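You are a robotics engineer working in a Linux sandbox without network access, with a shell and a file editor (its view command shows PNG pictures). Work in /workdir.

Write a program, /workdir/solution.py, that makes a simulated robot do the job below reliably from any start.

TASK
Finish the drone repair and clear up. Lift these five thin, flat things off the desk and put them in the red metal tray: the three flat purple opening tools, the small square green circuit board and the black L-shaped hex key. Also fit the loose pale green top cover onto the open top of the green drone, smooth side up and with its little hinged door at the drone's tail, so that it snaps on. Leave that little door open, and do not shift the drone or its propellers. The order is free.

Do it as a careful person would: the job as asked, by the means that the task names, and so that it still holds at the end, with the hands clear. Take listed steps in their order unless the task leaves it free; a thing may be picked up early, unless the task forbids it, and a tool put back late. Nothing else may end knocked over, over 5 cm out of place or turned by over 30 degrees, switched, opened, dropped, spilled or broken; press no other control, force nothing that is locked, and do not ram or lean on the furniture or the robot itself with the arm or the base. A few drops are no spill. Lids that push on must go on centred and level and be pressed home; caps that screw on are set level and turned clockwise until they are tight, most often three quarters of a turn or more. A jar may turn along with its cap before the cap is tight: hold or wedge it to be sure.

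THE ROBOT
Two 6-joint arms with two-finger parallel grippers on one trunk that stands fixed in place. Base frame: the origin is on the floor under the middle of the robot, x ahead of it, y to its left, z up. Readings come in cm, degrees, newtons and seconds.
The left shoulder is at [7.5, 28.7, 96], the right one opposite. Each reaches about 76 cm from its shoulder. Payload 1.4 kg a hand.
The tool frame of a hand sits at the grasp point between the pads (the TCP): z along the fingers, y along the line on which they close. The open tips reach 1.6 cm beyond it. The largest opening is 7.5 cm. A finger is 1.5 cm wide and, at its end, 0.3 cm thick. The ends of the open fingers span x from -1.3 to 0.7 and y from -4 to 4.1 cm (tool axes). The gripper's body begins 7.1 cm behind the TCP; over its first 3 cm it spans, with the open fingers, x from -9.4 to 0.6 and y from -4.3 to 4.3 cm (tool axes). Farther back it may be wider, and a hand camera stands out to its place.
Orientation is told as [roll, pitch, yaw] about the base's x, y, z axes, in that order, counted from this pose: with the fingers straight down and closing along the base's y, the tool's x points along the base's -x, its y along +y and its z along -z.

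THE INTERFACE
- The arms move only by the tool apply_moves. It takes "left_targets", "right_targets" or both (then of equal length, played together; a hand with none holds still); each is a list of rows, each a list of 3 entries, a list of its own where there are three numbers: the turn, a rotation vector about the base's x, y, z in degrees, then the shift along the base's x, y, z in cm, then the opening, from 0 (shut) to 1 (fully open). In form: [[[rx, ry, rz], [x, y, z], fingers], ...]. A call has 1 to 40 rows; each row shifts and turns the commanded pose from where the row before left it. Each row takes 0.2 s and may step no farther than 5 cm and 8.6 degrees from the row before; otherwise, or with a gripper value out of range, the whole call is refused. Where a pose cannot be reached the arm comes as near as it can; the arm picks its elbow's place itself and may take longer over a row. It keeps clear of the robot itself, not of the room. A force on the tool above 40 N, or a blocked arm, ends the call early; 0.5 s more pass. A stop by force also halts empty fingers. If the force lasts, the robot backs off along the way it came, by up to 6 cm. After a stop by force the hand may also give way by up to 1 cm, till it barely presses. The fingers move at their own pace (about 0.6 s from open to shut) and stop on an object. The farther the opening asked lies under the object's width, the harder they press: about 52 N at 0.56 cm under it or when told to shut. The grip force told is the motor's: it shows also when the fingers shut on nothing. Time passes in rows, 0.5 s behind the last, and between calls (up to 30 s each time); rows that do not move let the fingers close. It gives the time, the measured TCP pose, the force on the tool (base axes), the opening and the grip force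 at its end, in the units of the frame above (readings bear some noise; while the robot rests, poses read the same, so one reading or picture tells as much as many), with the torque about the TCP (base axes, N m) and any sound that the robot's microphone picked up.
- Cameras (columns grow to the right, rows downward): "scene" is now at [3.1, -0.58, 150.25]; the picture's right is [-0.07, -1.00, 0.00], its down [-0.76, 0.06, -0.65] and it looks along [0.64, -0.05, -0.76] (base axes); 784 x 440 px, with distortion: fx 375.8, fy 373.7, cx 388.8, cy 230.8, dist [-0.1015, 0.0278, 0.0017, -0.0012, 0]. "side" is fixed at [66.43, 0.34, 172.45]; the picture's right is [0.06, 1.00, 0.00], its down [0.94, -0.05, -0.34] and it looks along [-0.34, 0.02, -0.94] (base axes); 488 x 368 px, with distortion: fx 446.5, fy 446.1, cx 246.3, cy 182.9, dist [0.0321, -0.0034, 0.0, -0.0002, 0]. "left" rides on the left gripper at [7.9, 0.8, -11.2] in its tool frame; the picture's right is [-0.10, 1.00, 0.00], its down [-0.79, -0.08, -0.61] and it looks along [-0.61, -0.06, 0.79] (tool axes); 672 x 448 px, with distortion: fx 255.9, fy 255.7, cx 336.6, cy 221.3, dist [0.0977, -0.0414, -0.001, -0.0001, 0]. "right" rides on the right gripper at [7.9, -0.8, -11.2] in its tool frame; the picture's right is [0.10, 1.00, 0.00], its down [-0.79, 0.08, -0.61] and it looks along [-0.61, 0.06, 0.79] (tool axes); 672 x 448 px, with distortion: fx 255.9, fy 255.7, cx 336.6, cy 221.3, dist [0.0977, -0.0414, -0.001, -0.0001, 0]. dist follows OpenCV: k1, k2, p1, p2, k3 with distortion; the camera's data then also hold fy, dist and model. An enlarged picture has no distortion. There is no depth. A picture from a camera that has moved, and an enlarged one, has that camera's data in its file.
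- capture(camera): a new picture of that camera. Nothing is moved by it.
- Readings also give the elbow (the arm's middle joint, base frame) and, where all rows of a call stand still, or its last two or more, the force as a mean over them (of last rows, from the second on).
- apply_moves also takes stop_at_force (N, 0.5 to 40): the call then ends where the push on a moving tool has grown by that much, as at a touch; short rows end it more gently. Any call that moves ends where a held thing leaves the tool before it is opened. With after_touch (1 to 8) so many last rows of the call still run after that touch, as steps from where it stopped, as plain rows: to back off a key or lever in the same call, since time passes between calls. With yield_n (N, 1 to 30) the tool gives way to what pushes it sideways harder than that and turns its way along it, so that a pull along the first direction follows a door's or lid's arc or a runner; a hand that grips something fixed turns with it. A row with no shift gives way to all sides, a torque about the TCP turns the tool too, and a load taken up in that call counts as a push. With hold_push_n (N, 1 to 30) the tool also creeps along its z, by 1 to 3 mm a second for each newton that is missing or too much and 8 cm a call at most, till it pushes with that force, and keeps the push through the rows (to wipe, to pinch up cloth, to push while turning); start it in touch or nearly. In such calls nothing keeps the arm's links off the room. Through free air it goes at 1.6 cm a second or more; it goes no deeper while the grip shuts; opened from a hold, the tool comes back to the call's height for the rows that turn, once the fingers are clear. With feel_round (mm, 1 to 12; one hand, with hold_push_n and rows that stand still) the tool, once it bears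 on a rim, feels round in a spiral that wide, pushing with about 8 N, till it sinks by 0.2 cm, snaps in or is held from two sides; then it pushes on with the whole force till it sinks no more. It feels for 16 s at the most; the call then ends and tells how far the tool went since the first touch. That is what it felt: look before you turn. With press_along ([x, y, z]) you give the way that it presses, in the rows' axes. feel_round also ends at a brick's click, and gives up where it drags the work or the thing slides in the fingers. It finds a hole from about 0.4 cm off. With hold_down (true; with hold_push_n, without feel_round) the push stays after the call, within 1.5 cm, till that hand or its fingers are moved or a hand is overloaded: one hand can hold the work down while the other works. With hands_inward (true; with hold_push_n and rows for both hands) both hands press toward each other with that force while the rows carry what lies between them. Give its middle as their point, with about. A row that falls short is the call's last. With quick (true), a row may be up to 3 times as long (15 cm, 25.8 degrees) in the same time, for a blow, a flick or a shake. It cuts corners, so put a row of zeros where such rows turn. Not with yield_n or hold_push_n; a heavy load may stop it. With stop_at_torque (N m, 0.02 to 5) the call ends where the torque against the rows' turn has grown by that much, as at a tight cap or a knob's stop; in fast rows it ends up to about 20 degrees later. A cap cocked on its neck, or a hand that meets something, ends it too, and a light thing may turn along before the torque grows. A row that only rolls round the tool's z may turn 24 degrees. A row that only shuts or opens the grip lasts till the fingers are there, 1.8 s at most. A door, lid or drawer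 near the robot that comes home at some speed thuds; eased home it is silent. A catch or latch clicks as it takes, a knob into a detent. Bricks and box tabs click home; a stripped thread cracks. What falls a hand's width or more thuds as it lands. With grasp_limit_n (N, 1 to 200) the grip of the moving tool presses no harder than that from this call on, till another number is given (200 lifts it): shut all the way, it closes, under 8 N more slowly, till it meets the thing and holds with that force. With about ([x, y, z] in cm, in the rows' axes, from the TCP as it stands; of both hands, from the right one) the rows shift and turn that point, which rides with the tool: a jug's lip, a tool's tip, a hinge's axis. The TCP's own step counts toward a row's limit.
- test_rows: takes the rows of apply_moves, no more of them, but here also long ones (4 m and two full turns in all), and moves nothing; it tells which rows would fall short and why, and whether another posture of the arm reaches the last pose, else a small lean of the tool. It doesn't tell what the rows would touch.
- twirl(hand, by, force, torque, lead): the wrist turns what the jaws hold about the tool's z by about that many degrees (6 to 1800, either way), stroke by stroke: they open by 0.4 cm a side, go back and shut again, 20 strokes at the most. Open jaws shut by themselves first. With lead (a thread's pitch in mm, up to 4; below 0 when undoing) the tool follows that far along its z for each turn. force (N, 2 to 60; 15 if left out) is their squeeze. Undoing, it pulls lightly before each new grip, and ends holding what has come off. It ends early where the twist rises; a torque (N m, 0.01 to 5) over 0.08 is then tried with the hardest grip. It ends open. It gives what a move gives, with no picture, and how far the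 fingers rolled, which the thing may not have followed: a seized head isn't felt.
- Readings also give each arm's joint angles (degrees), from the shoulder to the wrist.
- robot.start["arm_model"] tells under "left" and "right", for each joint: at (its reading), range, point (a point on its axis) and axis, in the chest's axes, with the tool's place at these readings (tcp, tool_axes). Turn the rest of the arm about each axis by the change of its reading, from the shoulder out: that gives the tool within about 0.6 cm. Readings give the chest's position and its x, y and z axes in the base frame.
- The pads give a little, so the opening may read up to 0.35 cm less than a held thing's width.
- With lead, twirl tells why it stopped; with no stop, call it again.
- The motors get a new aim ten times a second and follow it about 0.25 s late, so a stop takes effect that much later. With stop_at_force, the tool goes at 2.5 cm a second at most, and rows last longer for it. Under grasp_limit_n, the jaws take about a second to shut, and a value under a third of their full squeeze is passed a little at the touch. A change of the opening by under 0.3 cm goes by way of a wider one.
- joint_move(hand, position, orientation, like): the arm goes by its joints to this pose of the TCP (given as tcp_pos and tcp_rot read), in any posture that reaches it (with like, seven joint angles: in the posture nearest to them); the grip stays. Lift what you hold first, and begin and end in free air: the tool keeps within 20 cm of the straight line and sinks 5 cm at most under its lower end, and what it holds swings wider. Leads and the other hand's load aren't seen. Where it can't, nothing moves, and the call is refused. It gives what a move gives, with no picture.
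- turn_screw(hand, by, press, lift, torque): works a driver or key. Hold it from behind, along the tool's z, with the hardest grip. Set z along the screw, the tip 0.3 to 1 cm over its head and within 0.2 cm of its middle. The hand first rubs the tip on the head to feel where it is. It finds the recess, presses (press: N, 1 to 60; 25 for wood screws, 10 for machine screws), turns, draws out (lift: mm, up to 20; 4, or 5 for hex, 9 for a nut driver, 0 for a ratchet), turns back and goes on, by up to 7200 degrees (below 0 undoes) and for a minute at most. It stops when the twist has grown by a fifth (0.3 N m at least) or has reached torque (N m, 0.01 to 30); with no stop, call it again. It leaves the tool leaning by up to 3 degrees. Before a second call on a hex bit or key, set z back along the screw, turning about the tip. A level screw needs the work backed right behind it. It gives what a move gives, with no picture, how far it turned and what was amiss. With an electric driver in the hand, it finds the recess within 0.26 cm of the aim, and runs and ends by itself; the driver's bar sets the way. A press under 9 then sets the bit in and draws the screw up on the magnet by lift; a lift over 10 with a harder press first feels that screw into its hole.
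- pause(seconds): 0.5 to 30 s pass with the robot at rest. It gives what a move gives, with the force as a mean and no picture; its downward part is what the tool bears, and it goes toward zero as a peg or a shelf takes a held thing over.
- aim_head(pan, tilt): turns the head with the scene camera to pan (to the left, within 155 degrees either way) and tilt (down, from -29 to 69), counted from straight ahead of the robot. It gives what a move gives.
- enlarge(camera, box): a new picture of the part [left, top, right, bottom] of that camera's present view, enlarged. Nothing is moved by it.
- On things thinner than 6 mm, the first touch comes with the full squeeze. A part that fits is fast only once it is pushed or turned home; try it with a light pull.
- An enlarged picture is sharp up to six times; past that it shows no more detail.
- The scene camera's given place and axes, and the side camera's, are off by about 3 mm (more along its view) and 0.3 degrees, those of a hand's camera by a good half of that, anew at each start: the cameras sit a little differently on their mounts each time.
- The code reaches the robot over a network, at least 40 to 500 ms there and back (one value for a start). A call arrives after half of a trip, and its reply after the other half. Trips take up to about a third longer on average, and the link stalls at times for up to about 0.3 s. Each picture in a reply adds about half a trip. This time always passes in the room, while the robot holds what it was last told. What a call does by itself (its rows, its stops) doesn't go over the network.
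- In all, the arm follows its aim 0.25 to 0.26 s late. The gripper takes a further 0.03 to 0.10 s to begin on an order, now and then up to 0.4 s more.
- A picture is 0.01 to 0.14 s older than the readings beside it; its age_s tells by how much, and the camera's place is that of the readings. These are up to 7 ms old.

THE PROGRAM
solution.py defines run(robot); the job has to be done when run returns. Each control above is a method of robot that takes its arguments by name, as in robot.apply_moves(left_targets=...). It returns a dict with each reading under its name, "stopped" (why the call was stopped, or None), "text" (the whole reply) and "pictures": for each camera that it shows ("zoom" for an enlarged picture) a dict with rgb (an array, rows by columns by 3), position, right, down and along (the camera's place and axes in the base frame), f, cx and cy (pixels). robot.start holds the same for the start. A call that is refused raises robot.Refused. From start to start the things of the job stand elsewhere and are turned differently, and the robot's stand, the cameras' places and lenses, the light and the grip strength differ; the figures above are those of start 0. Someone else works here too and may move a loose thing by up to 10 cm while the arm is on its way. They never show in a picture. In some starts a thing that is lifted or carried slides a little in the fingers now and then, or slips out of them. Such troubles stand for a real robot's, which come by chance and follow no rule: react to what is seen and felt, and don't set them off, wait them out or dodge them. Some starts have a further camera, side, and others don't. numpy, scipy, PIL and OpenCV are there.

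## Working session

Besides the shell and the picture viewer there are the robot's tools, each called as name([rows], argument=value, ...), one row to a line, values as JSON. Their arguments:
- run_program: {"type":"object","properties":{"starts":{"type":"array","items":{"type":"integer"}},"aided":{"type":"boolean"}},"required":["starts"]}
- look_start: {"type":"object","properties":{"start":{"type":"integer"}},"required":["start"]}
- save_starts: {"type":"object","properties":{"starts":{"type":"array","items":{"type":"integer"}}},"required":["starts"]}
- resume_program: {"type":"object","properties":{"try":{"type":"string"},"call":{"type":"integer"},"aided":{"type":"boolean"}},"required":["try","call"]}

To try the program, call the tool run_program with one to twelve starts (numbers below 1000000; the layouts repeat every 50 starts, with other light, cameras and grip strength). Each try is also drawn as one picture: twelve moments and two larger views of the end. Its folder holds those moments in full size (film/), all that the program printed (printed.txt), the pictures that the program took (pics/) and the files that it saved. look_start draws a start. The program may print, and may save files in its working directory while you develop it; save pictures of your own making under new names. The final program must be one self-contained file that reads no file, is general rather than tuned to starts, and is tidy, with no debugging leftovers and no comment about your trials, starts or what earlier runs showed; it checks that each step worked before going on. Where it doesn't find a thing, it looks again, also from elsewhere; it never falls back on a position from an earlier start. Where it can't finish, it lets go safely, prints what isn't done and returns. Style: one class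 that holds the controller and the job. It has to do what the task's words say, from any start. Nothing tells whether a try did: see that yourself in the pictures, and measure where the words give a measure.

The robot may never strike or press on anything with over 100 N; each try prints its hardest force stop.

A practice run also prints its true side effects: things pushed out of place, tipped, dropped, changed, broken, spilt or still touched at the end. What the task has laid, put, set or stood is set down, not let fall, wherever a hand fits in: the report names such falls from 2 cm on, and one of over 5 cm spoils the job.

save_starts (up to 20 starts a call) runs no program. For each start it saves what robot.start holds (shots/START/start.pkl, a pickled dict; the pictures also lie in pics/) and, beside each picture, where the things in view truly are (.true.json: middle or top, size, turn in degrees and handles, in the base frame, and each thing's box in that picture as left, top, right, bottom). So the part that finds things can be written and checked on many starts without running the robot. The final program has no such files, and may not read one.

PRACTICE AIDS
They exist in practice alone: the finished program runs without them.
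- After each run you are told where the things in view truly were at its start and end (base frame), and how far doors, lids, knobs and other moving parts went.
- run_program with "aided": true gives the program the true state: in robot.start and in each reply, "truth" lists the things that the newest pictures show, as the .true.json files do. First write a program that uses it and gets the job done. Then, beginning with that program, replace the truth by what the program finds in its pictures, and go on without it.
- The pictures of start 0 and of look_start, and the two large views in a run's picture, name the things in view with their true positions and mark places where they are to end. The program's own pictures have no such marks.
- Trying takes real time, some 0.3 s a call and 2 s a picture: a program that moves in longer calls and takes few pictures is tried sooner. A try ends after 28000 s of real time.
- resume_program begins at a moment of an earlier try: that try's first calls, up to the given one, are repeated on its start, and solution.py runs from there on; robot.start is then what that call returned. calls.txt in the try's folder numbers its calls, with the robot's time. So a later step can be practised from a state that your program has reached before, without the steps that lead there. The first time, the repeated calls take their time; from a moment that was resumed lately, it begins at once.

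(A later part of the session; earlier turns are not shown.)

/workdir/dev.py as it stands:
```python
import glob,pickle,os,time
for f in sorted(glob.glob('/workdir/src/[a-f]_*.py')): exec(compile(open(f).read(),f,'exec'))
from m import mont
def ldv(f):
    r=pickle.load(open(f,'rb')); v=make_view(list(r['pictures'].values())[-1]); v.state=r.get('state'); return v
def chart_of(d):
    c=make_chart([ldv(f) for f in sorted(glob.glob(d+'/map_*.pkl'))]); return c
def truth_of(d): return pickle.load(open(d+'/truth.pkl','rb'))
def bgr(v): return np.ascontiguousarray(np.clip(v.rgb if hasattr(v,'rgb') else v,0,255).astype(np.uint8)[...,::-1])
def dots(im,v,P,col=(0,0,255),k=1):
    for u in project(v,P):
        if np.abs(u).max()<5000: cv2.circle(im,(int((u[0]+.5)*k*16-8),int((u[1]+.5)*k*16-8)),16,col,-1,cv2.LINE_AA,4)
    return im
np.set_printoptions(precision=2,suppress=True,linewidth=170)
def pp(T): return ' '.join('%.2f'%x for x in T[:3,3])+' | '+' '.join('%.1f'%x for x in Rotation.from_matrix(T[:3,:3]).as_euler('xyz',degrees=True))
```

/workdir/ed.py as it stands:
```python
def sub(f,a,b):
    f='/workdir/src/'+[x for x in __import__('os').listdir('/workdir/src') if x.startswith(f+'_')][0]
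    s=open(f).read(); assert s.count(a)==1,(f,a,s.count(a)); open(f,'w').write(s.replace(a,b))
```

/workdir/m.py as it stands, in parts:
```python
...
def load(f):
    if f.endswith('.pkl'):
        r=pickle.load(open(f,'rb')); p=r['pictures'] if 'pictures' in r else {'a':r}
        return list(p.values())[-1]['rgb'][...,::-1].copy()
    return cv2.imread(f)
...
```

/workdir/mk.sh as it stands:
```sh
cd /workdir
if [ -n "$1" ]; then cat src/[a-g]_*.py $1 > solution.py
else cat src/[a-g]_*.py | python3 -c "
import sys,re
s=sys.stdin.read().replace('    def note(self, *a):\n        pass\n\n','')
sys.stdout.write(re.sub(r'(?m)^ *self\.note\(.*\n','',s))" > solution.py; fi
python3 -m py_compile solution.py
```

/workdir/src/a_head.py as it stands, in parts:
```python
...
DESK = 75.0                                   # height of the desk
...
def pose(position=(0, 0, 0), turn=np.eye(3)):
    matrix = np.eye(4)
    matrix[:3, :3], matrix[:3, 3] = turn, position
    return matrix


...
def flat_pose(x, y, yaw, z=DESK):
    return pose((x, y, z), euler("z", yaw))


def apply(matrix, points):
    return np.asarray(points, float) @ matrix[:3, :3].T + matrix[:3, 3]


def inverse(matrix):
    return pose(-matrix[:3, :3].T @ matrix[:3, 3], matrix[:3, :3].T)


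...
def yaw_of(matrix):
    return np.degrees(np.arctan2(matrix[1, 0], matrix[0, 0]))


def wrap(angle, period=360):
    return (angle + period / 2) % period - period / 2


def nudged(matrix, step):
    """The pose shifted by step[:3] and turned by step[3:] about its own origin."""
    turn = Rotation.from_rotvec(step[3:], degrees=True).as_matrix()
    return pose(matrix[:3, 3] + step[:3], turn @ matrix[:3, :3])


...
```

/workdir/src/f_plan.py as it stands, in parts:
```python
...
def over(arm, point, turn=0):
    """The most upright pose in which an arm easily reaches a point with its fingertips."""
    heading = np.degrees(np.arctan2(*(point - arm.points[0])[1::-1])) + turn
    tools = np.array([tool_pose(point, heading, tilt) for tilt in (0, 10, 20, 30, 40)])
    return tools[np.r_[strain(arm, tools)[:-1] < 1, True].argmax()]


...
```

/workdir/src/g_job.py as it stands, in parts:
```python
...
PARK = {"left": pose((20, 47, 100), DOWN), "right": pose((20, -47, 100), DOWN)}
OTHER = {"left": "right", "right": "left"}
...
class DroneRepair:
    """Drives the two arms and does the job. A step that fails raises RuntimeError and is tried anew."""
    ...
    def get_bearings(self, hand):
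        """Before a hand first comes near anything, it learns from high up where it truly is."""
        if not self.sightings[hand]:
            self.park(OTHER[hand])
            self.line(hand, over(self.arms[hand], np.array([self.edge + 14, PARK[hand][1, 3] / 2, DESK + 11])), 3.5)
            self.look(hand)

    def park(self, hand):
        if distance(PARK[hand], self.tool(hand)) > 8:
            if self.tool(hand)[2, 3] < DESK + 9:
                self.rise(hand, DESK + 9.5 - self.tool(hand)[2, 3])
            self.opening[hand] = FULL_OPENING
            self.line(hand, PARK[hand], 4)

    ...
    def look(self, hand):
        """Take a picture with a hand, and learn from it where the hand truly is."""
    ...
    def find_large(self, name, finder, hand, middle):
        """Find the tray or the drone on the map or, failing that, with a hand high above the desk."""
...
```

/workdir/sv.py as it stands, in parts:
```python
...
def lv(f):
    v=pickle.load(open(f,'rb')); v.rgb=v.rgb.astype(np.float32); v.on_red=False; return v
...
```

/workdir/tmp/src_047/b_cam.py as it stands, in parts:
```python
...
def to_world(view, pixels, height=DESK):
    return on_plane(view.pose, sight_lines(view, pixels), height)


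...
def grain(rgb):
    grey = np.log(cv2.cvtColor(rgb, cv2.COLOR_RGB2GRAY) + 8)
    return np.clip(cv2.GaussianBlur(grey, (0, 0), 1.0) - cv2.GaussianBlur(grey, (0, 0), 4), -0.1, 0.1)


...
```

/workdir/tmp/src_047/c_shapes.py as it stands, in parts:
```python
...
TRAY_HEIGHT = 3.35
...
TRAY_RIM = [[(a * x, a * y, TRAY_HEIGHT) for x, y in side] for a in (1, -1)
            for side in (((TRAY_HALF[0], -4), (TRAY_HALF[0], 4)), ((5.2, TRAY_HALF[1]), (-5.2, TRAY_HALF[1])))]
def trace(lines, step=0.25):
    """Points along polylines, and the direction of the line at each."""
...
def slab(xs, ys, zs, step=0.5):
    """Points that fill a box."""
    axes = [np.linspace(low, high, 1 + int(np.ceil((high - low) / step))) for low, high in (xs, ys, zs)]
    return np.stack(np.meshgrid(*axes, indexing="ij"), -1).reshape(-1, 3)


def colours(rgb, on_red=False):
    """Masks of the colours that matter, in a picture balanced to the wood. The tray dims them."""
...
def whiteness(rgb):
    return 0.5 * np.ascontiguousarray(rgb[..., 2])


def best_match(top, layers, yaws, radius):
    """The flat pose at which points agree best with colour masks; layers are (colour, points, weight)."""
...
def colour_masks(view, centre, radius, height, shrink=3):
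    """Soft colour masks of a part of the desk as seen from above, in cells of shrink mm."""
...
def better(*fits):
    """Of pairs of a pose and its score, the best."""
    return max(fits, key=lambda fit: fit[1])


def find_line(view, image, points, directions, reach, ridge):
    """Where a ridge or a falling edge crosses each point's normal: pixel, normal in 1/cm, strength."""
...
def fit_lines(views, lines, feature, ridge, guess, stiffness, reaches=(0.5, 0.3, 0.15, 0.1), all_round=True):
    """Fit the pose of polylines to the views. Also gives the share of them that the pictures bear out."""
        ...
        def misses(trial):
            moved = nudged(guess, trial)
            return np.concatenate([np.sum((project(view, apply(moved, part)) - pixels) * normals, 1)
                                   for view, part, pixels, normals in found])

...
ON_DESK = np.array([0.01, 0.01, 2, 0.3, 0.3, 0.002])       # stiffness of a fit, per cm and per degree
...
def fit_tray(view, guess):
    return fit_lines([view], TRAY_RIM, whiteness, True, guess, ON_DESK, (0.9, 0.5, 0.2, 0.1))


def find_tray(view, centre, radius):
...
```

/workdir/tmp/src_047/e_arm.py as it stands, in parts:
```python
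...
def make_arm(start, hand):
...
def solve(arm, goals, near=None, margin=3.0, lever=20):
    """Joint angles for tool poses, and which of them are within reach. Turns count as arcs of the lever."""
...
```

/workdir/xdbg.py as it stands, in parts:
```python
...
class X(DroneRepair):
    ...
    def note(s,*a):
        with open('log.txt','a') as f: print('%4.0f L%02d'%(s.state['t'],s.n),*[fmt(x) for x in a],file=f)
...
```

```bash
cd /workdir; cat sv.py; cat > t70.py <<'E'
from sv import *
import sys
v=lv('runs/049_start126/chart00.v')
v.grain=grain(v.rgb)
place,score=find_tray(v,(47,0),32); print(place[:3,3],yaw_of(place),score)
top=colour_masks(v,(47,0),32,TRAY_HEIGHT)
rim = trace(TRAY_RIM)[0]
layers = [("red", np.r_[rim * 0.88, slab((-5, 5), (-4, 4), (0, 0), 1.0)], 1), ("red", rim, -0.6),("red", rim * 1.6, -0.3)]
s,g=best_match(top,layers,range(0,180,4),13); print(s,g[:3,3],yaw_of(g))
t=flat_pose(46.5,2.2,90); f=fit_tray(v,t); print(f[0][:3,3],yaw_of(f[0]),f[1])
im=bgr(255*(v.rgb/255).clip(0,1)**0.8)
dots(im,v,apply(place,trace(TRAY_RIM,0.6)[0]),(255,255,0))
m=np.uint8(colours(v.rgb)['red'])*255
a=im[250:800,800:1400]; b=cv2.cvtColor(m[250:800,800:1400],cv2.COLOR_GRAY2BGR)
cv2.imwrite('tmp/m.png',np.hstack([a,b]))
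E
python3 t70.py
```

```text
from dev import *
import sys
def lv(f):
    v=pickle.load(open(f,'rb')); v.rgb=v.rgb.astype(np.float32); v.on_red=False; return v
if __name__=='__main__':
    ims=[]
    for f in sys.argv[3:]:
        im=bgr(lv(f)); cv2.putText(im,os.path.basename(f),(3,14),0,0.5,(0,255,255)); ims.append(im)
    mont(ims,int(sys.argv[1]),'tmp/m.png',float(sys.argv[2]))
[46.93  2.36 75.01] 0.0521862224015739 0.5
0.6582774519920349 [47.2  2.  75. ] 0.0
[45.7   1.59 75.  ] 90.19138864517356 0.3310810810810811
```

View /workdir/tmp/m.png

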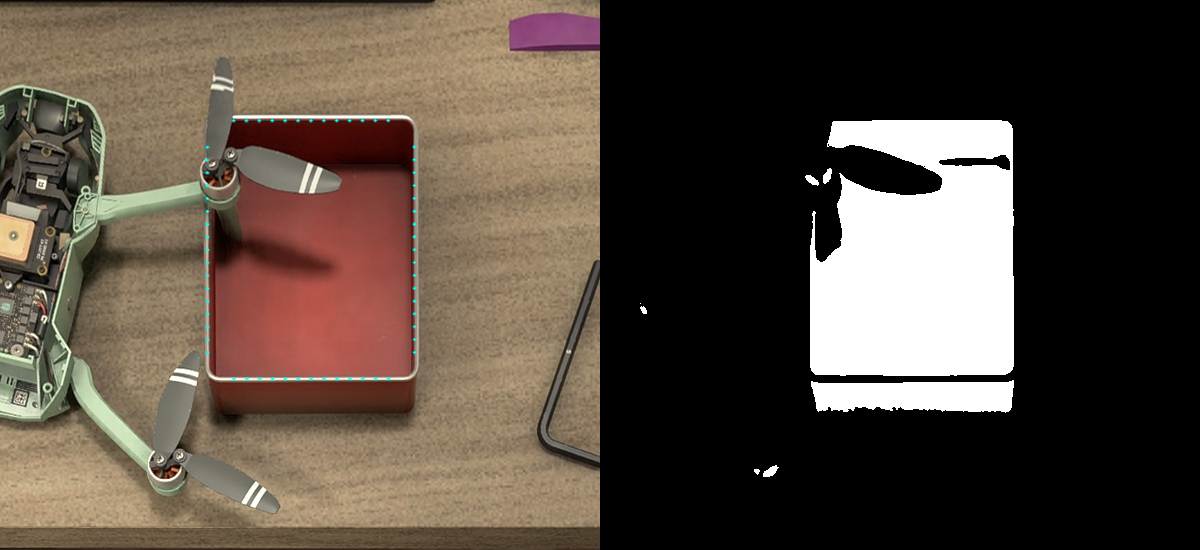

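```bash
cd /workdir; for n in tray drone; do echo $n; grep -H "L00 stock $n" runs/0[3-4]*/log.txt | awk '{print $5, $1}' | sed 's/runs.//; s/.log.txt://' | sort -n | head -14 | tr '\n' ';'; echo; grep -H "L00 stock $n" runs/0[3-4]*/log.txt | wc -l; done; ls shots | wc -l; ls runs | grep -c start; cat dev.py; sed -n 1,150p src/f_plan.py
```

```text
tray
tray 030_start17;tray 030_start53;tray 030_start59;tray 030_start66;tray 030_start67;tray 030_start69;tray 031_start59;tray 031_start69;tray 032_start55;tray 032_start59;tray 032_start60;tray 032_start66;tray 032_start69;tray 033_start20;
98
drone
drone 030_start17;drone 030_start53;drone 030_start59;drone 030_start66;drone 030_start67;drone 030_start69;drone 031_start59;drone 031_start69;drone 032_start55;drone 032_start59;drone 032_start60;drone 032_start66;drone 032_start69;drone 033_start20;
98
40
180
import glob,pickle,os,time
for f in sorted(glob.glob('/workdir/src/[a-f]_*.py')): exec(compile(open(f).read(),f,'exec'))
from m import mont
def ldv(f):
    r=pickle.load(open(f,'rb')); v=make_view(list(r['pictures'].values())[-1]); v.state=r.get('state'); return v
def chart_of(d):
    c=make_chart([ldv(f) for f in sorted(glob.glob(d+'/map_*.pkl'))]); return c
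def truth_of(d): return pickle.load(open(d+'/truth.pkl','rb'))
def bgr(v): return np.ascontiguousarray(np.clip(v.rgb if hasattr(v,'rgb') else v,0,255).astype(np.uint8)[...,::-1])
def dots(im,v,P,col=(0,0,255),k=1):
    for u in project(v,P):
        if np.abs(u).max()<5000: cv2.circle(im,(int((u[0]+.5)*k*16-8),int((u[1]+.5)*k*16-8)),16,col,-1,cv2.LINE_AA,4)
    return im
np.set_printoptions(precision=2,suppress=True,linewidth=170)
def pp(T): return ' '.join('%.2f'%x for x in T[:3,3])+' | '+' '.join('%.1f'%x for x in Rotation.from_matrix(T[:3,:3]).as_euler('xyz',degrees=True))

# ---------------------------------------------------------------- the gripper and the room it has

FULL_OPENING = 7.5
TIP = 1.6                                                  # from the TCP to the ends of the fingers
MARGINS = (0.1, 0.25, 0.45, 0.7, 1.1)                      # the grades in which room is measured
MARGIN_COSTS = 0.5 / np.array(MARGINS)
RELIEF_CELL = 0.1
DESK_FACE = 1.0                                            # how much of the desk's front face the map shows
WRIST = np.r_[slab((-9.4, 0.6), (-5.5, 5.5), (-7.1, -7.1), 1.5), slab((6.2, 9.6), (-3, 3), (-9.9, -9.9), 1.5),
              slab((11, 11), (-3, 3), (-11.7, -11.7), 1.5)]


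def finger_points(shut, opening, swell=0.0):
    """What the finger on the tool's +y sweeps between two openings."""
    slices = []
    for up in (-swell, 0.4, 0.9, 1.5, 2.1, 2.8, 3.5, 4.3, 5.2, 6.2, 7.4, 8.7):
        outside = opening / 2 + np.interp(up, (0, 2.5, 4.5, 6.8), (0.3, 0.7, 1.5, 2.6))
        slices.append(slab((-0.5 - up - swell, 0.6 + swell), (shut / 2 - swell, outside + swell), (TIP - up, TIP - up),
                           0.45 + up / 8))
    return np.vstack(slices)


def gripper_points(shut, opening):
    finger = finger_points(shut, opening)
    return np.r_[finger, finger * (1, -1, 1), WRIST]


def gripper_solids(tool, opening):
    """Convex parts of the gripper, a little swollen, as its camera sees them."""
    finger = finger_points(opening, opening, 0.2)
    parts = [finger[finger[:, 2] > -2], finger[finger[:, 2] < -1]]
    parts += [part * (1, -1, 1) for part in parts] + [slab((-9.4, 1.2), (-6, 6), (-13, -6.8), 3)]
    return [apply(tool, part) for part in parts]


def tool_pose(point, heading, tilt=0.0, skew=0.0):
    """The tool with its fingertips at a point: tilted about the pinch, camera side down, and skewed across it."""
    turn = euler("ZYX", (heading, -tilt, skew)) @ DOWN
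    return pose(point - turn @ (np.clip(tilt / 30, -0.45, 0.45), 0, TIP), turn)


def cells_of(points):
    """Row and column of points in a relief."""
    cells = np.round((MAP_CORNER - points[..., :2]) / RELIEF_CELL).astype(int)
    return cells[..., 0].clip(0, MAP_SHAPE[0] // 2 - 1), cells[..., 1].clip(0, MAP_SHAPE[1] // 2 - 1)


def disc(radius):
    return cv2.getStructuringElement(cv2.MORPH_ELLIPSE, (2 * round(radius / RELIEF_CELL) + 1,) * 2)


def relief_of(points, radius):
    """A map of heights above the desk, from the points that stand there."""
    relief = np.zeros((MAP_SHAPE[0] // 2, MAP_SHAPE[1] // 2), np.float32)
    cells, reach = cells_of(points), round(radius / RELIEF_CELL)
    np.maximum.at(relief, cells, points[:, 2] - DESK)
    box = tuple(slice(max(0, index.min() - reach), index.max() + reach + 1) for index in cells)
    relief[box] = cv2.dilate(relief[box], disc(radius))
    return relief


def drone_relief(drone, body=True):
    blades = np.array(DRONE_BLADES)
    middles = blades + np.diff(blades, axis=1) * [[0.1], [-0.25]]
    parts = [(trace(blades, 0.1)[0], 0.4, 0.2), (trace(middles, 0.1)[0], 0.75, 0.2),
             (trace(DRONE_MOTORS, 0.1)[0], 1.0, 0.6), (trace(DRONE_ARMS, 0.1)[0], 0.6, 0.4)]
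    if body:
        parts += [(trace(DRONE_RIM, 0.1)[0], 0.5, 0.1), (slab((-5.8, 6.2), (-1.5, 1.5), (4, 4)), 1.2, 1.0)]
    return np.max([relief_of(apply(raised(drone, above), points), radius) for points, radius, above in parts], 0)


def tray_walls(tray):
    """Points along the foot and the top of the tray's walls."""
    x, y = TRAY_HALF
    spans = [((-x, x), (side * y,) * 2) for side in (-1, 1)] + [((side * x,) * 2, (-y, y)) for side in (-1, 1)]
    return apply(tray, np.vstack([slab(xs, ys, (z, z), 0.1) for xs, ys in spans for z in (0.3, TRAY_HEIGHT)]))


def inside_tray(view, tray):
    """The view with all blanked out but the inside of the tray."""
    opening = hiding(changed(view, hidden=None), [apply(tray, slab((-5.9, 5.9), (-4.7, 4.7), (TRAY_HEIGHT,) * 2, 2))])
    return changed(view, hidden=view.hidden | (1 - opening.hidden), on_red=True)


def outside_tray(view, tray):
    return hiding(view, [apply(tray, slab((-6.4, 6.4), (-5.2, 5.2), (0, TRAY_HEIGHT), 4))])


def in_tray(tray, points):
    return (np.abs(apply(inverse(tray), points)[..., :2]) < TRAY_HALF).all(-1)


def study_desk(chart):
    """The x of the desk's front edge, and a relief of the large things that stand at the back."""
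    masks = colours(chart.rgb[::2, ::2])
    edge = MAP_CORNER[0] - RELIEF_CELL * np.flatnonzero(masks["wood"][:, 60:-60].mean(1) > 0.4).max() + DESK_FACE
    relief = np.zeros(masks["wood"].shape, np.float32)
    for colour, height in (("blue", 0.6), ("grey", 2.6)):
        solid = cv2.morphologyEx(masks[colour].astype(np.uint8), cv2.MORPH_CLOSE, disc(0.3))
        solid &= cv2.dilate(cv2.erode(solid, disc(3.0)), disc(4.0))
        for outline in cv2.findContours(solid, cv2.RETR_EXTERNAL, cv2.CHAIN_APPROX_SIMPLE)[0]:
            if cv2.contourArea(outline) > 25 / RELIEF_CELL ** 2:
                cv2.fillConvexPoly(relief, cv2.convexHull(outline), height)
    relief[cells_of(np.array([edge + 3, 0]))[0]:] = 0
    return edge, relief


def ceilings(relief, margins=MARGINS):
    """For each margin, the heights that a point must stay above to keep it."""
    grown = [cv2.dilate(relief, disc(margin)) for margin in margins]
    return [np.where(heights > 0, DESK + heights + margin, -np.inf) for heights, margin in zip(grown, margins)]


def carried(poses, points):
    poses = np.asarray(poses)
    return points @ poses[:, :3, :3].transpose(0, 2, 1) + poses[:, None, :3, 3]


def lifts_needed(levels, poses, points):
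    """For each margin and each pose, how far its points must be raised to keep that margin."""
    places = carried(poses, points)
    cells = cells_of(places)
    return np.array([(level[cells] - places[..., 2]).max(1) for level in levels])


def tightness(levels, poses, points):
    """The cost of each pose for the little room that its points have; infinite where they would touch."""
    return np.where(lifts_needed(levels, poses, points) < 0, MARGIN_COSTS[:, None], np.inf).min(0)


# ---------------------------------------------------------------- planning

RELEASE = 0.8                                              # how much the fingers open to let go
HOVER = 4.8                                                # height for looking at a thing
TILTS = (-15, 0, 10, 20, 30, 40)


def heading_of(place, direction):
    along = place[:3, :3] @ euler("z", direction)[:, 0]
    return np.degrees(np.arctan2(along[1], along[0]))


def strain(arm, tools):
    """The cost of each pose for how far the arm must stretch; infinite where it cannot reach."""
    joints, reached = solve(arm, tools)
    return np.where(reached, (np.maximum(LEAST_BEND + 22 - joints[:, 2], 0) / 8) ** 2, np.inf)


def over(arm, point, turn=0):
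```

```bash
cd /workdir; for n in tray drone; do echo $n; grep -H "L00 stock $n" runs/0[3-4]*/log.txt | awk '{print $6, $1}' | sed 's/runs.//; s/.log.txt://' | sort -n | head -14 | tr '\n' ';'; echo; done; ls runs/*/chart00.v | wc -l; ls runs/*start26 runs/*start76 -d; cat > t71.py <<'E'
# tray rim size as the map shows it
from sv import *
import glob
def sides(v,T):
    out=[]
    for line in TRAY_RIM:
        P,D=trace([line]); P=apply(T,P); D=D@T[:3,:3].T
        px,n,s=find_line(v,whiteness(v.rgb),P,D,0.45,True)
        w=to_world(v,px,DESK+TRAY_HEIGHT); l=apply(inverse(T),w)
        ax=0 if abs(line[0][0]-line[1][0])<1e-6 else 1
        out.append(np.median(np.abs(l[s>3,ax])) if (s>3).sum()>5 else np.nan)
    return np.array(out)
for f in sorted(glob.glob('runs/04[4-9]*/chart00.v')):
    v=lv(f); p,s=find_tray(v,(47,0),32); d=sides(v,p)
    print(f[5:-10],'%.2f'%s,'yaw %4.0f'%yaw_of(p),'len %.2f wid %.2f'%(d[0]+d[2],d[1]+d[3]))
E
python3 t71.py
```

```text
tray
0.59 048_start116;0.66 045_start63;0.70 030_start69;0.70 031_start69;0.70 032_start69;0.70 033_start26;0.70 046_start69;0.72 046_start73;0.72 047_start86;0.74 032_start60;0.74 032_start66;0.74 034_start26;0.74 041_start55;0.74 044_start60;
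drone
0.66 041_start54;0.71 047_start117;0.75 038_start37;0.82 040_start18;0.84 046_start77;0.84 047_start120;0.85 032_start60;0.85 044_start60;0.87 030_start69;0.87 031_start69;0.87 032_start69;0.87 046_start69;0.88 039_start57;0.89 036_start29;
153
runs/033_start26
runs/034_start26
runs/044_start76
044_start102 0.95 yaw    1 len 12.33 wid 9.92
044_start103 0.93 yaw -180 len 12.30 wid 9.92
044_start58 0.84 yaw  175 len 12.39 wid 9.95
044_start59 0.80 yaw  174 len 12.40 wid 9.96
044_start60 0.74 yaw   13 len 12.23 wid 9.77
044_start76 0.85 yaw    0 len 12.35 wid 9.90
045_start61 0.89 yaw   26 len 12.29 wid 9.89
045_start63 0.66 yaw  108 len 12.36 wid 10.02
045_start64 0.99 yaw  166 len 12.33 wid 9.92
045_start65 0.92 yaw    8 len 12.40 wid 9.89
045_start66 0.79 yaw    0 len 12.41 wid 9.97
045_start68 0.78 yaw  104 len 12.17 wid 9.89
046_start69 0.70 yaw  102 len 12.29 wid 10.03
046_start71 0.91 yaw   82 len 12.26 wid 9.86
046_start72 0.98 yaw  108 len 12.23 wid 9.92
046_start73 0.72 yaw  157 len 12.38 wid 9.97
046_start75 0.94 yaw  171 len 12.28 wid 9.92
046_start77 0.98 yaw  115 len 12.53 wid 9.83
047_start101 0.90 yaw    0 len 12.38 wid 9.93
047_start112 0.82 yaw  111 len 12.29 wid 9.86
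047_start117 0.79 yaw   97 len 12.16 wid 9.86
047_start120 0.96 yaw  168 len 12.24 wid 9.84
047_start78 0.96 yaw   73 len 12.28 wid 9.87
047_start82 0.75 yaw  111 len 12.14 wid 9.82
047_start86 0.71 yaw  178 len 12.44 wid 9.99
047_start89 0.83 yaw  180 len 12.38 wid 9.97
048_start107 0.97 yaw   12 len 12.40 wid 9.88
048_start116 0.59 yaw    0 len 12.50 wid 9.95
048_start118 1.00 yaw  105 len 12.28 wid 9.98
048_start75 0.93 yaw  171 len 12.28 wid 9.91
048_start82 0.78 yaw  111 len 12.14 wid 9.82
048_start86 0.73 yaw  178 len 12.43 wid 10.00
049_start104 0.78 yaw   95 len 12.15 wid 9.87
049_start108 0.97 yaw  175 len 12.34 wid 9.91
049_start126 0.50 yaw    0 len 12.50 wid 10.02
049_start79 0.55 yaw   47 len 12.40 wid 10.03
049_start80 0.86 yaw   25 len 12.32 wid 9.85
049_start81 0.92 yaw  129 len 12.48 wid 9.97
049_start83 0.95 yaw   97 len 12.24 wid 9.94
049_start84 0.98 yaw  178 len 12.38 wid 9.95
```

```bash
cd /workdir; grep -c UNLOCATED runs/04*/log.txt | grep -v ':0' | sed 's/runs.//; s/.log.txt//' | tr '\n' ' '; cat > t72.py <<'E'
from sv import *
st=pickle.load(open(sorted(glob.glob('shots/*/start.pkl'))[0],'rb'))
arm=make_arm(st,'right')
for h in (7,9,11,14):
    row=[]
    for r in range(28,64,4):
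        p=np.array([arm.points[0][0]+r*0.8,arm.points[0][1]+r*0.6,DESK+h]); t=over(arm,p)
        row.append('%d:%2.0f%s'%(r,np.degrees(np.arccos(-t[2,2])),'' if solve(arm,t)[1][0] else '!'))
    print(h,*row)
E
python3 t72.py
```

```text
046_start71:5 047_start82:5 048_start82:4 049_start126:48 049_start79:3 7 28: 0 32: 0 36: 0 40: 0 44: 0 48:10 52:20 56:30 60:40
9 28: 0 32: 0 36: 0 40: 0 44: 0 48:10 52:20 56:30 60:40
11 28: 0 32: 0 36: 0 40: 0 44:10 48:20 52:20 56:30 60:40
14 28: 0 32: 0 36: 0 40: 0 44:10 48:20 52:30 56:40 60:40
```

```bash
cd /workdir; cp -r src tmp/src_049; cat > tmp/e1.py <<'E'
from ed import sub
sub('c','''    return nudged(guess, step), np.sum(np.abs(misses(step)) < 0.06) / max(expected, 40)''','''    return nudged(guess, step), np.sum(np.abs(misses(step)) < 0.6 * reaches[-1]) / max(expected, 40)''')
sub('c','''def fit_tray(view, guess):
    return fit_lines([view], TRAY_RIM, whiteness, True, guess, ON_DESK, (0.9, 0.5, 0.2, 0.1))
''','''def fit_tray(view, guess, finest=0.1):
    return fit_lines([view], TRAY_RIM, whiteness, True, guess, ON_DESK, (0.9, 0.5, 0.2, finest))
''')
sub('c','''    found, share = fit_tray(view, guess)
    if share < 0.8:                                        # shadows along its walls can pass for the rim
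        shifts = product((-2.4, -1.2, 0, 1.2, 2.4), (-1.2, 0, 1.2), [0])
        found, share = better(*[fit_tray(view, pose(shift) @ guess) for shift in shifts])
    return found, share * (score > 0.3)
''','''    found, share = fit_tray(view, guess)
    if share < 0.8:                                        # shadows along its walls can pass for the rim
        shifts = product((-2.4, -1.2, 0, 1.2, 2.4), (-1.2, 0, 1.2), [0])
        found = better(*[fit_tray(view, pose(shift) @ guess) for shift in shifts])[0]
    found, share = fit_tray(view, found, 0.2)              # the map's scale is good to a few per cent only
    return found, share * (score > 0.3)
''')
sub('g','''        if not self.sightings[hand]:
            self.park(OTHER[hand])
            self.line(hand, over(self.arms[hand], np.array([self.edge + 14, PARK[hand][1, 3] / 2, DESK + 11])), 3.5)
            self.look(hand)
''','''        for inward, outward in ((14, 0.5), (8, 0.7), (8, 0.3)):
            if not self.sightings[hand]:
                self.park(OTHER[hand])
                point = np.array([self.edge + inward, outward * PARK[hand][1, 3], DESK + 11])
                self.line(hand, over(self.arms[hand], point), 3.5)
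                self.look(hand)
        if not self.sightings[hand]:
            raise RuntimeError(f"the {hand} camera does not recognise the desk")
''')
sub('g','''        if not self.sightings[hand]:
            raise RuntimeError(f"the {hand} camera does not recognise the desk")
        view.rgb *= self.gain[hand]
''','''        view.rgb *= self.gain[hand]
''')
sub('g','''        self.gain = {}                                         # of the hands' cameras''','''        self.gain = dict.fromkeys(PARK, 1.0)                   # of the hands' cameras''')
sub('g','''                self.line(hand, over(self.arms[hand], np.add(point, (0, 0, 14))), 3.5)
''','''                self.get_bearings(hand)
                self.line(hand, over(self.arms[hand], np.add(point, (-5, 0, 11))), 3.5)
''')
E
PYTHONPATH=. python3 tmp/e1.py; grep -n "reaches" src/*.py; cat > t73.py <<'E'
from sv import *
import glob,re
for f in sorted(glob.glob('runs/04[4-9]*/chart00.v')):
    v=lv(f); p,s=find_tray(v,(47,0),32)
    old=[l for l in open(f[:-9]+'log.txt') if 'L00 stock tray' in l]
    o=[float(x) for x in re.findall(r'-?\d+\.\d+',old[0])] if old else [0,0,0,0,0,0,0]
    print(f[9:-10],'%.2f>%.2f d %.2f %.2f'%(o[0],s,p[0,3]-o[1],p[1,3]-o[2]),end='; ')
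E
python3 t73.py
```

```text
src/c_shapes.py:140:def fit_lines(views, lines, feature, ridge, guess, stiffness, reaches=(0.5, 0.3, 0.15, 0.1), all_round=True):
src/c_shapes.py:146:    for reach in reaches:
src/c_shapes.py:170:    return nudged(guess, step), np.sum(np.abs(misses(step)) < 0.6 * reaches[-1]) / max(expected, 40)
src/f_plan.py:151:    """The most upright pose in which an arm easily reaches a point with its fingertips."""
src/f_plan.py:248:    """The poses with the fingertips on the tray's floor that the arm reaches, and the strain of each."""
start102 0.94>0.97 d -0.01 0.00; start103 0.92>0.96 d -0.00 -0.00; start58 0.84>1.00 d -0.00 0.00; start59 0.80>1.00 d -0.00 -0.00; start60 0.74>1.00 d 0.00 -0.02; start76 0.86>0.94 d 0.00 0.01; start61 0.89>0.93 d 0.00 -0.01; start63 0.66>1.00 d -0.04 -0.01; start64 0.98>1.00 d -0.01 0.00; start65 0.92>1.00 d 0.01 -0.00; start66 0.79>0.96 d -0.00 -0.00; start68 0.78>1.00 d 0.02 -0.01; start69 0.70>1.00 d 0.09 0.03; start71 0.92>0.91 d 0.02 -0.00; start72 0.99>1.00 d 0.02 0.01; start73 0.72>1.00 d -0.03 -0.01; start75 0.94>1.00 d -0.01 0.01; start77 0.98>1.00 d 0.00 -0.01; start101 0.90>0.95 d 0.00 0.01; start112 0.82>0.91 d 0.00 -0.01; start117 0.79>0.96 d 0.01 0.03; start120 0.96>1.00 d 0.02 -0.00; start78 0.96>0.94 d 0.00 0.00; start82 0.75>0.76 d 0.00 -0.00; start86 0.72>1.00 d -0.00 0.02; start89 0.83>1.00 d -0.01 -0.01; start107 0.97>1.00 d 0.00 0.00; start116 0.59>0.97 d -0.07 -0.01; start118 1.00>1.00 d 0.01 0.00; start75 0.92>1.00 d -0.01 0.00; start82 0.78>0.78 d 0.00 -0.01; start86 0.74>1.00 d -0.00 -0.02; start104 0.78>0.82 d 0.01 -0.01; start108 0.97>1.00 d -0.00 -0.00; start126 0.00>0.88 d 47.03 2.34; start79 0.00>0.95 d 51.57 -4.01; start80 0.86>0.89 d 0.01 0.00; start81 0.97>0.99 d 0.02 0.02; start83 0.98>1.00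 d 0.01 0.02; start84 0.98>1.00 d -0.02 -0.02; 
```

```bash
cd /workdir; cat xdbg.py > tmp/xforce.py; cat >> tmp/xforce.py <<'E'
def _large(s,name,finder,hand,middle):
    def f(view,*a):
        p,sc=finder(view,*a); s.note('large',name,sc,p)
        return (p,0.0) if view is s.chart and not any(s.holds.values()) else (p,sc)
    return DroneRepair.find_large(s,name,f,hand,middle)
X.find_large=_large
E
sh mk.sh tmp/xforce.py
```

```text
(no output)
```

run_program(starts=[126,154])

```text
start 126: the program ran to its end; ended at 501 s after 284 calls; force stops 0; side effects: none; picture: runs/050_start126/film.png
truly, at the start (base frame, cm): hex key middle [42.7, -11.8, 75.2], turned 161.0 degrees; red battery tray top [46.5, 2.2, 75.2], turned 90.0 degrees; wide opening wedge middle [59.2, -11.8, 75.2], turned -179.0 degrees; pry tool middle [46.3, -22.0, 75.2], turned -154.0 degrees; steel case opener middle [52.7, -26.6, 75.2], turned 81.0 degrees; spare motor board middle [54.2, -18.1, 75.1], turned 72.0 degrees; camera drone middle [46.9, 15.8, 77.1], turned -106.0 degrees; rear right second propeller blade middle [35.5, 6.0, 78.2], turned to -0.2 degrees (shut 0.0, open 360.0); rear right motor middle [36.6, 9.1, 77.5], turned to 0.5 degrees (shut 0.0, open 360.0); rear right first propeller blade middle [39.2, 8.6, 78.1], turned to 4.3 degrees (shut 0.0, open 360.0); rear right drone arm middle [38.3, 10.8, 76.6], turned to 0.0 degrees (shut 0.0, open 100.0); chipped propeller blade middle [38.9, 24.4, 78.0], turned to -0.0 degrees (shut 0.0, open 360.0); rear left first propeller blade middle [40.9, 24.1, 77.9], turned to 0.2 degrees (shut 0.0, open 360.0); front right second propeller blade middle [48.7, 3.3, 80.3], turned to -0.3 degrees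 (shut 0.0, open 360.0); front right motor middle [49.0, 6.4, 79.7], turned to 0.1 degrees (shut 0.0, open 360.0); front right drone arm middle [48.8, 7.8, 78.3], turned to 0.0 degrees (shut 0.0, open 100.0)
truly, at the end (base frame, cm): hex key middle [46.5, 1.5, 75.4], turned -30.0 degrees; red battery tray top [46.5, 2.2, 75.2], turned 90.0 degrees; wide opening wedge middle [44.2, 2.1, 75.9], turned -161.0 degrees; pry tool middle [47.8, 0.8, 75.7], turned 136.0 degrees; steel case opener middle [41.9, 1.2, 75.7], turned -174.0 degrees; spare motor board middle [45.7, 3.1, 75.7], turned 116.0 degrees; camera drone middle [46.7, 15.8, 77.1], turned -105.0 degrees; screw of the rear left first propeller blade middle [41.1, 26.8, 78.0], turned -108.0 degrees; chipped propeller blade middle [38.7, 24.3, 78.0], turned to 0.1 degrees (shut 0.0, open 360.0); rear left first propeller blade middle [40.6, 24.0, 77.9], turned to 0.3 degrees (shut 0.0, open 360.0); rear left drone arm middle [41.3, 24.5, 76.5], turned to 0.0 degrees (shut 0.0, open 100.0); battery door middle [40.8, 17.6, 79.5], turned to 0.1 degrees (shut 75.0, open 0.0); front left first propeller blade middle [51.3, 22.2, 80.0], turned to 0.4 degrees (shut 0.0, open 360.0); front left second propeller blade middle [51.0, 21.3, 80.2], turned to 0.5 degrees (shut 0.0, open 360.0); screw of the front left first propeller blade middle [53.2, 24.0, 80.1], turned -109.0 degrees; front left motor middle [53.0, 23.6, 79.5], turned to 0.1 degrees (shut 0.0, open 360.0)
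truly, parts that move: rear right second propeller blade turns from 0 (shut) to 360 (open) degrees: -0.2 at the start, -0.2 to -0.2 on the way, -0.2 at the end; rear right motor turns from 0 (shut) to 360 (open) degrees: 0.5 at the start, 0.5 to 0.5 on the way, 0.5 at the end; rear right first propeller blade turns from 0 (shut) to 360 (open) degrees: 4.3 at the start, 4.3 to 4.3 on the way, 4.3 at the end; rear right drone arm turns from 0 (shut) to 100 (open) degrees: 0 at the start, 0 to 0 on the way, 0 at the end; chipped propeller blade turns from 0 (shut) to 360 (open) degrees: -0 at the start, -0.1 to 0.1 on the way, 0.1 at the end; rear left first propeller blade turns from 0 (shut) to 360 (open) degrees: 0.2 at the start, 0.2 to 0.3 on the way, 0.3 at the end; front right second propeller blade turns from 0 (shut) to 360 (open) degrees: -0.3 at the start, -0.3 to -0.3 on the way, -0.3 at the end; front right motor turns from 0 (shut) to 360 (open) degrees: 0.1 at the start, 0.1 to 0.1 on the way, 0.1 at the end
Setback: the right hand has fallen short
Done: the five things are in the tray and the cover is on the drone.
snapped True t 499.7 cpu 163

start 154: the program ran to its end; ended at 638 s after 284 calls; force stops 0; side effects: none; picture: runs/050_start154/film.png
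truly, at the start (base frame, cm): hex key middle [41.4, -18.3, 75.2], turned -85.0 degrees; red battery tray top [53.0, -2.5, 75.2], turned -175.0 degrees; wide opening wedge middle [52.4, -17.3, 75.2], turned 93.0 degrees; pry tool middle [60.2, -15.3, 75.2], turned -173.0 degrees; steel case opener middle [57.1, -25.3, 75.2], turned 167.0 degrees; spare motor board middle [62.2, -26.8, 75.1], turned -162.0 degrees; camera drone middle [46.5, 14.0, 77.0], turned -82.0 degrees; rear right second propeller blade middle [40.1, 0.4, 78.0], turned to -0.0 degrees (shut 0.0, open 360.0); rear right motor middle [39.8, 3.8, 77.4], turned to 0.0 degrees (shut 0.0, open 360.0); rear right first propeller blade middle [42.4, 4.1, 78.0], turned to 0.0 degrees (shut 0.0, open 360.0); rear right drone arm middle [40.7, 6.0, 76.5], turned to 0.0 degrees (shut 0.0, open 100.0); chipped propeller blade middle [35.7, 18.7, 78.1], turned to -0.0 degrees (shut 0.0, open 360.0); rear left first propeller blade middle [37.7, 19.2, 78.0], turned to 0.0 degrees (shut 0.0, open 360.0); rear left motor middle [36.5, 21.6, 77.4], turned to 0.0 degrees (shut 0.0, open 360.0); rear left drone arm middle [38.0, 19.9, 76.5], turned to 0.0 degrees (shut 0.0, open 100.0); front right motor middle [52.2, 6.2, 79.5], turned to 0.0 degrees (shut 0.0, open 360.0)
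truly, at the end (base frame, cm): hex key middle [48.9, -3.2, 75.4], turned 81.0 degrees; red battery tray top [53.0, -2.5, 75.2], turned -175.0 degrees; wide opening wedge middle [53.9, -4.1, 75.3], turned 149.0 degrees; pry tool middle [50.4, -1.8, 76.3], turned 160.0 degrees; steel case opener middle [53.0, -5.0, 75.7], turned 84.0 degrees; spare motor board middle [51.9, -4.2, 76.1], turned -173.0 degrees; camera drone middle [46.5, 14.0, 77.0], turned -82.0 degrees; chipped propeller blade middle [35.7, 18.6, 78.1], turned to 0.0 degrees (shut 0.0, open 360.0); rear left first propeller blade middle [37.6, 19.2, 78.0], turned to 0.0 degrees (shut 0.0, open 360.0); rear left drone arm middle [38.0, 19.9, 76.5], turned to 0.0 degrees (shut 0.0, open 100.0); screw of the front left first propeller blade middle [49.3, 24.1, 80.1], turned -86.0 degrees; front left motor middle [49.2, 23.6, 79.5], turned to 0.0 degrees (shut 0.0, open 360.0); screw of the front left second propeller blade middle [49.7, 23.2, 80.3], turned -86.0 degrees; front left first propeller blade middle [48.2, 21.6, 80.0], turned to 0.0 degrees (shut 0.0, open 360.0); front left second propeller blade middle [48.2, 20.7, 80.2], turned to 0.0 degrees (shut 0.0, open 360.0); front left drone arm middle [48.9, 22.2, 78.1], turned to 0.0 degrees (shut 0.0, open 100.0)
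truly, parts that move: rear right second propeller blade turns from 0 (shut) to 360 (open) degrees: -0 at the start, -0 to -0 on the way, -0 at the end; rear right motor turns from 0 (shut) to 360 (open) degrees: 0 at the start, 0 to 0 on the way, 0 at the end; rear right first propeller blade turns from 0 (shut) to 360 (open) degrees: 0 at the start, 0 to 0 on the way, 0 at the end; rear right drone arm turns from 0 (shut) to 100 (open) degrees: 0 at the start, 0 to 0 on the way, 0 at the end; chipped propeller blade turns from 0 (shut) to 360 (open) degrees: -0 at the start, -0 to -0 on the way, 0 at the end; rear left first propeller blade turns from 0 (shut) to 360 (open) degrees: 0 at the start, 0 to 0 on the way, 0 at the end; rear left motor turns from 0 (shut) to 360 (open) degrees: 0 at the start, 0 to 0 on the way, 0 at the end; rear left drone arm turns from 0 (shut) to 100 (open) degrees: 0 at the start, 0 to 0 on the way, 0 at the end
Done: the five things are in the tray and the cover is on the drone.
snapped True t 631.4 cpu 153
```

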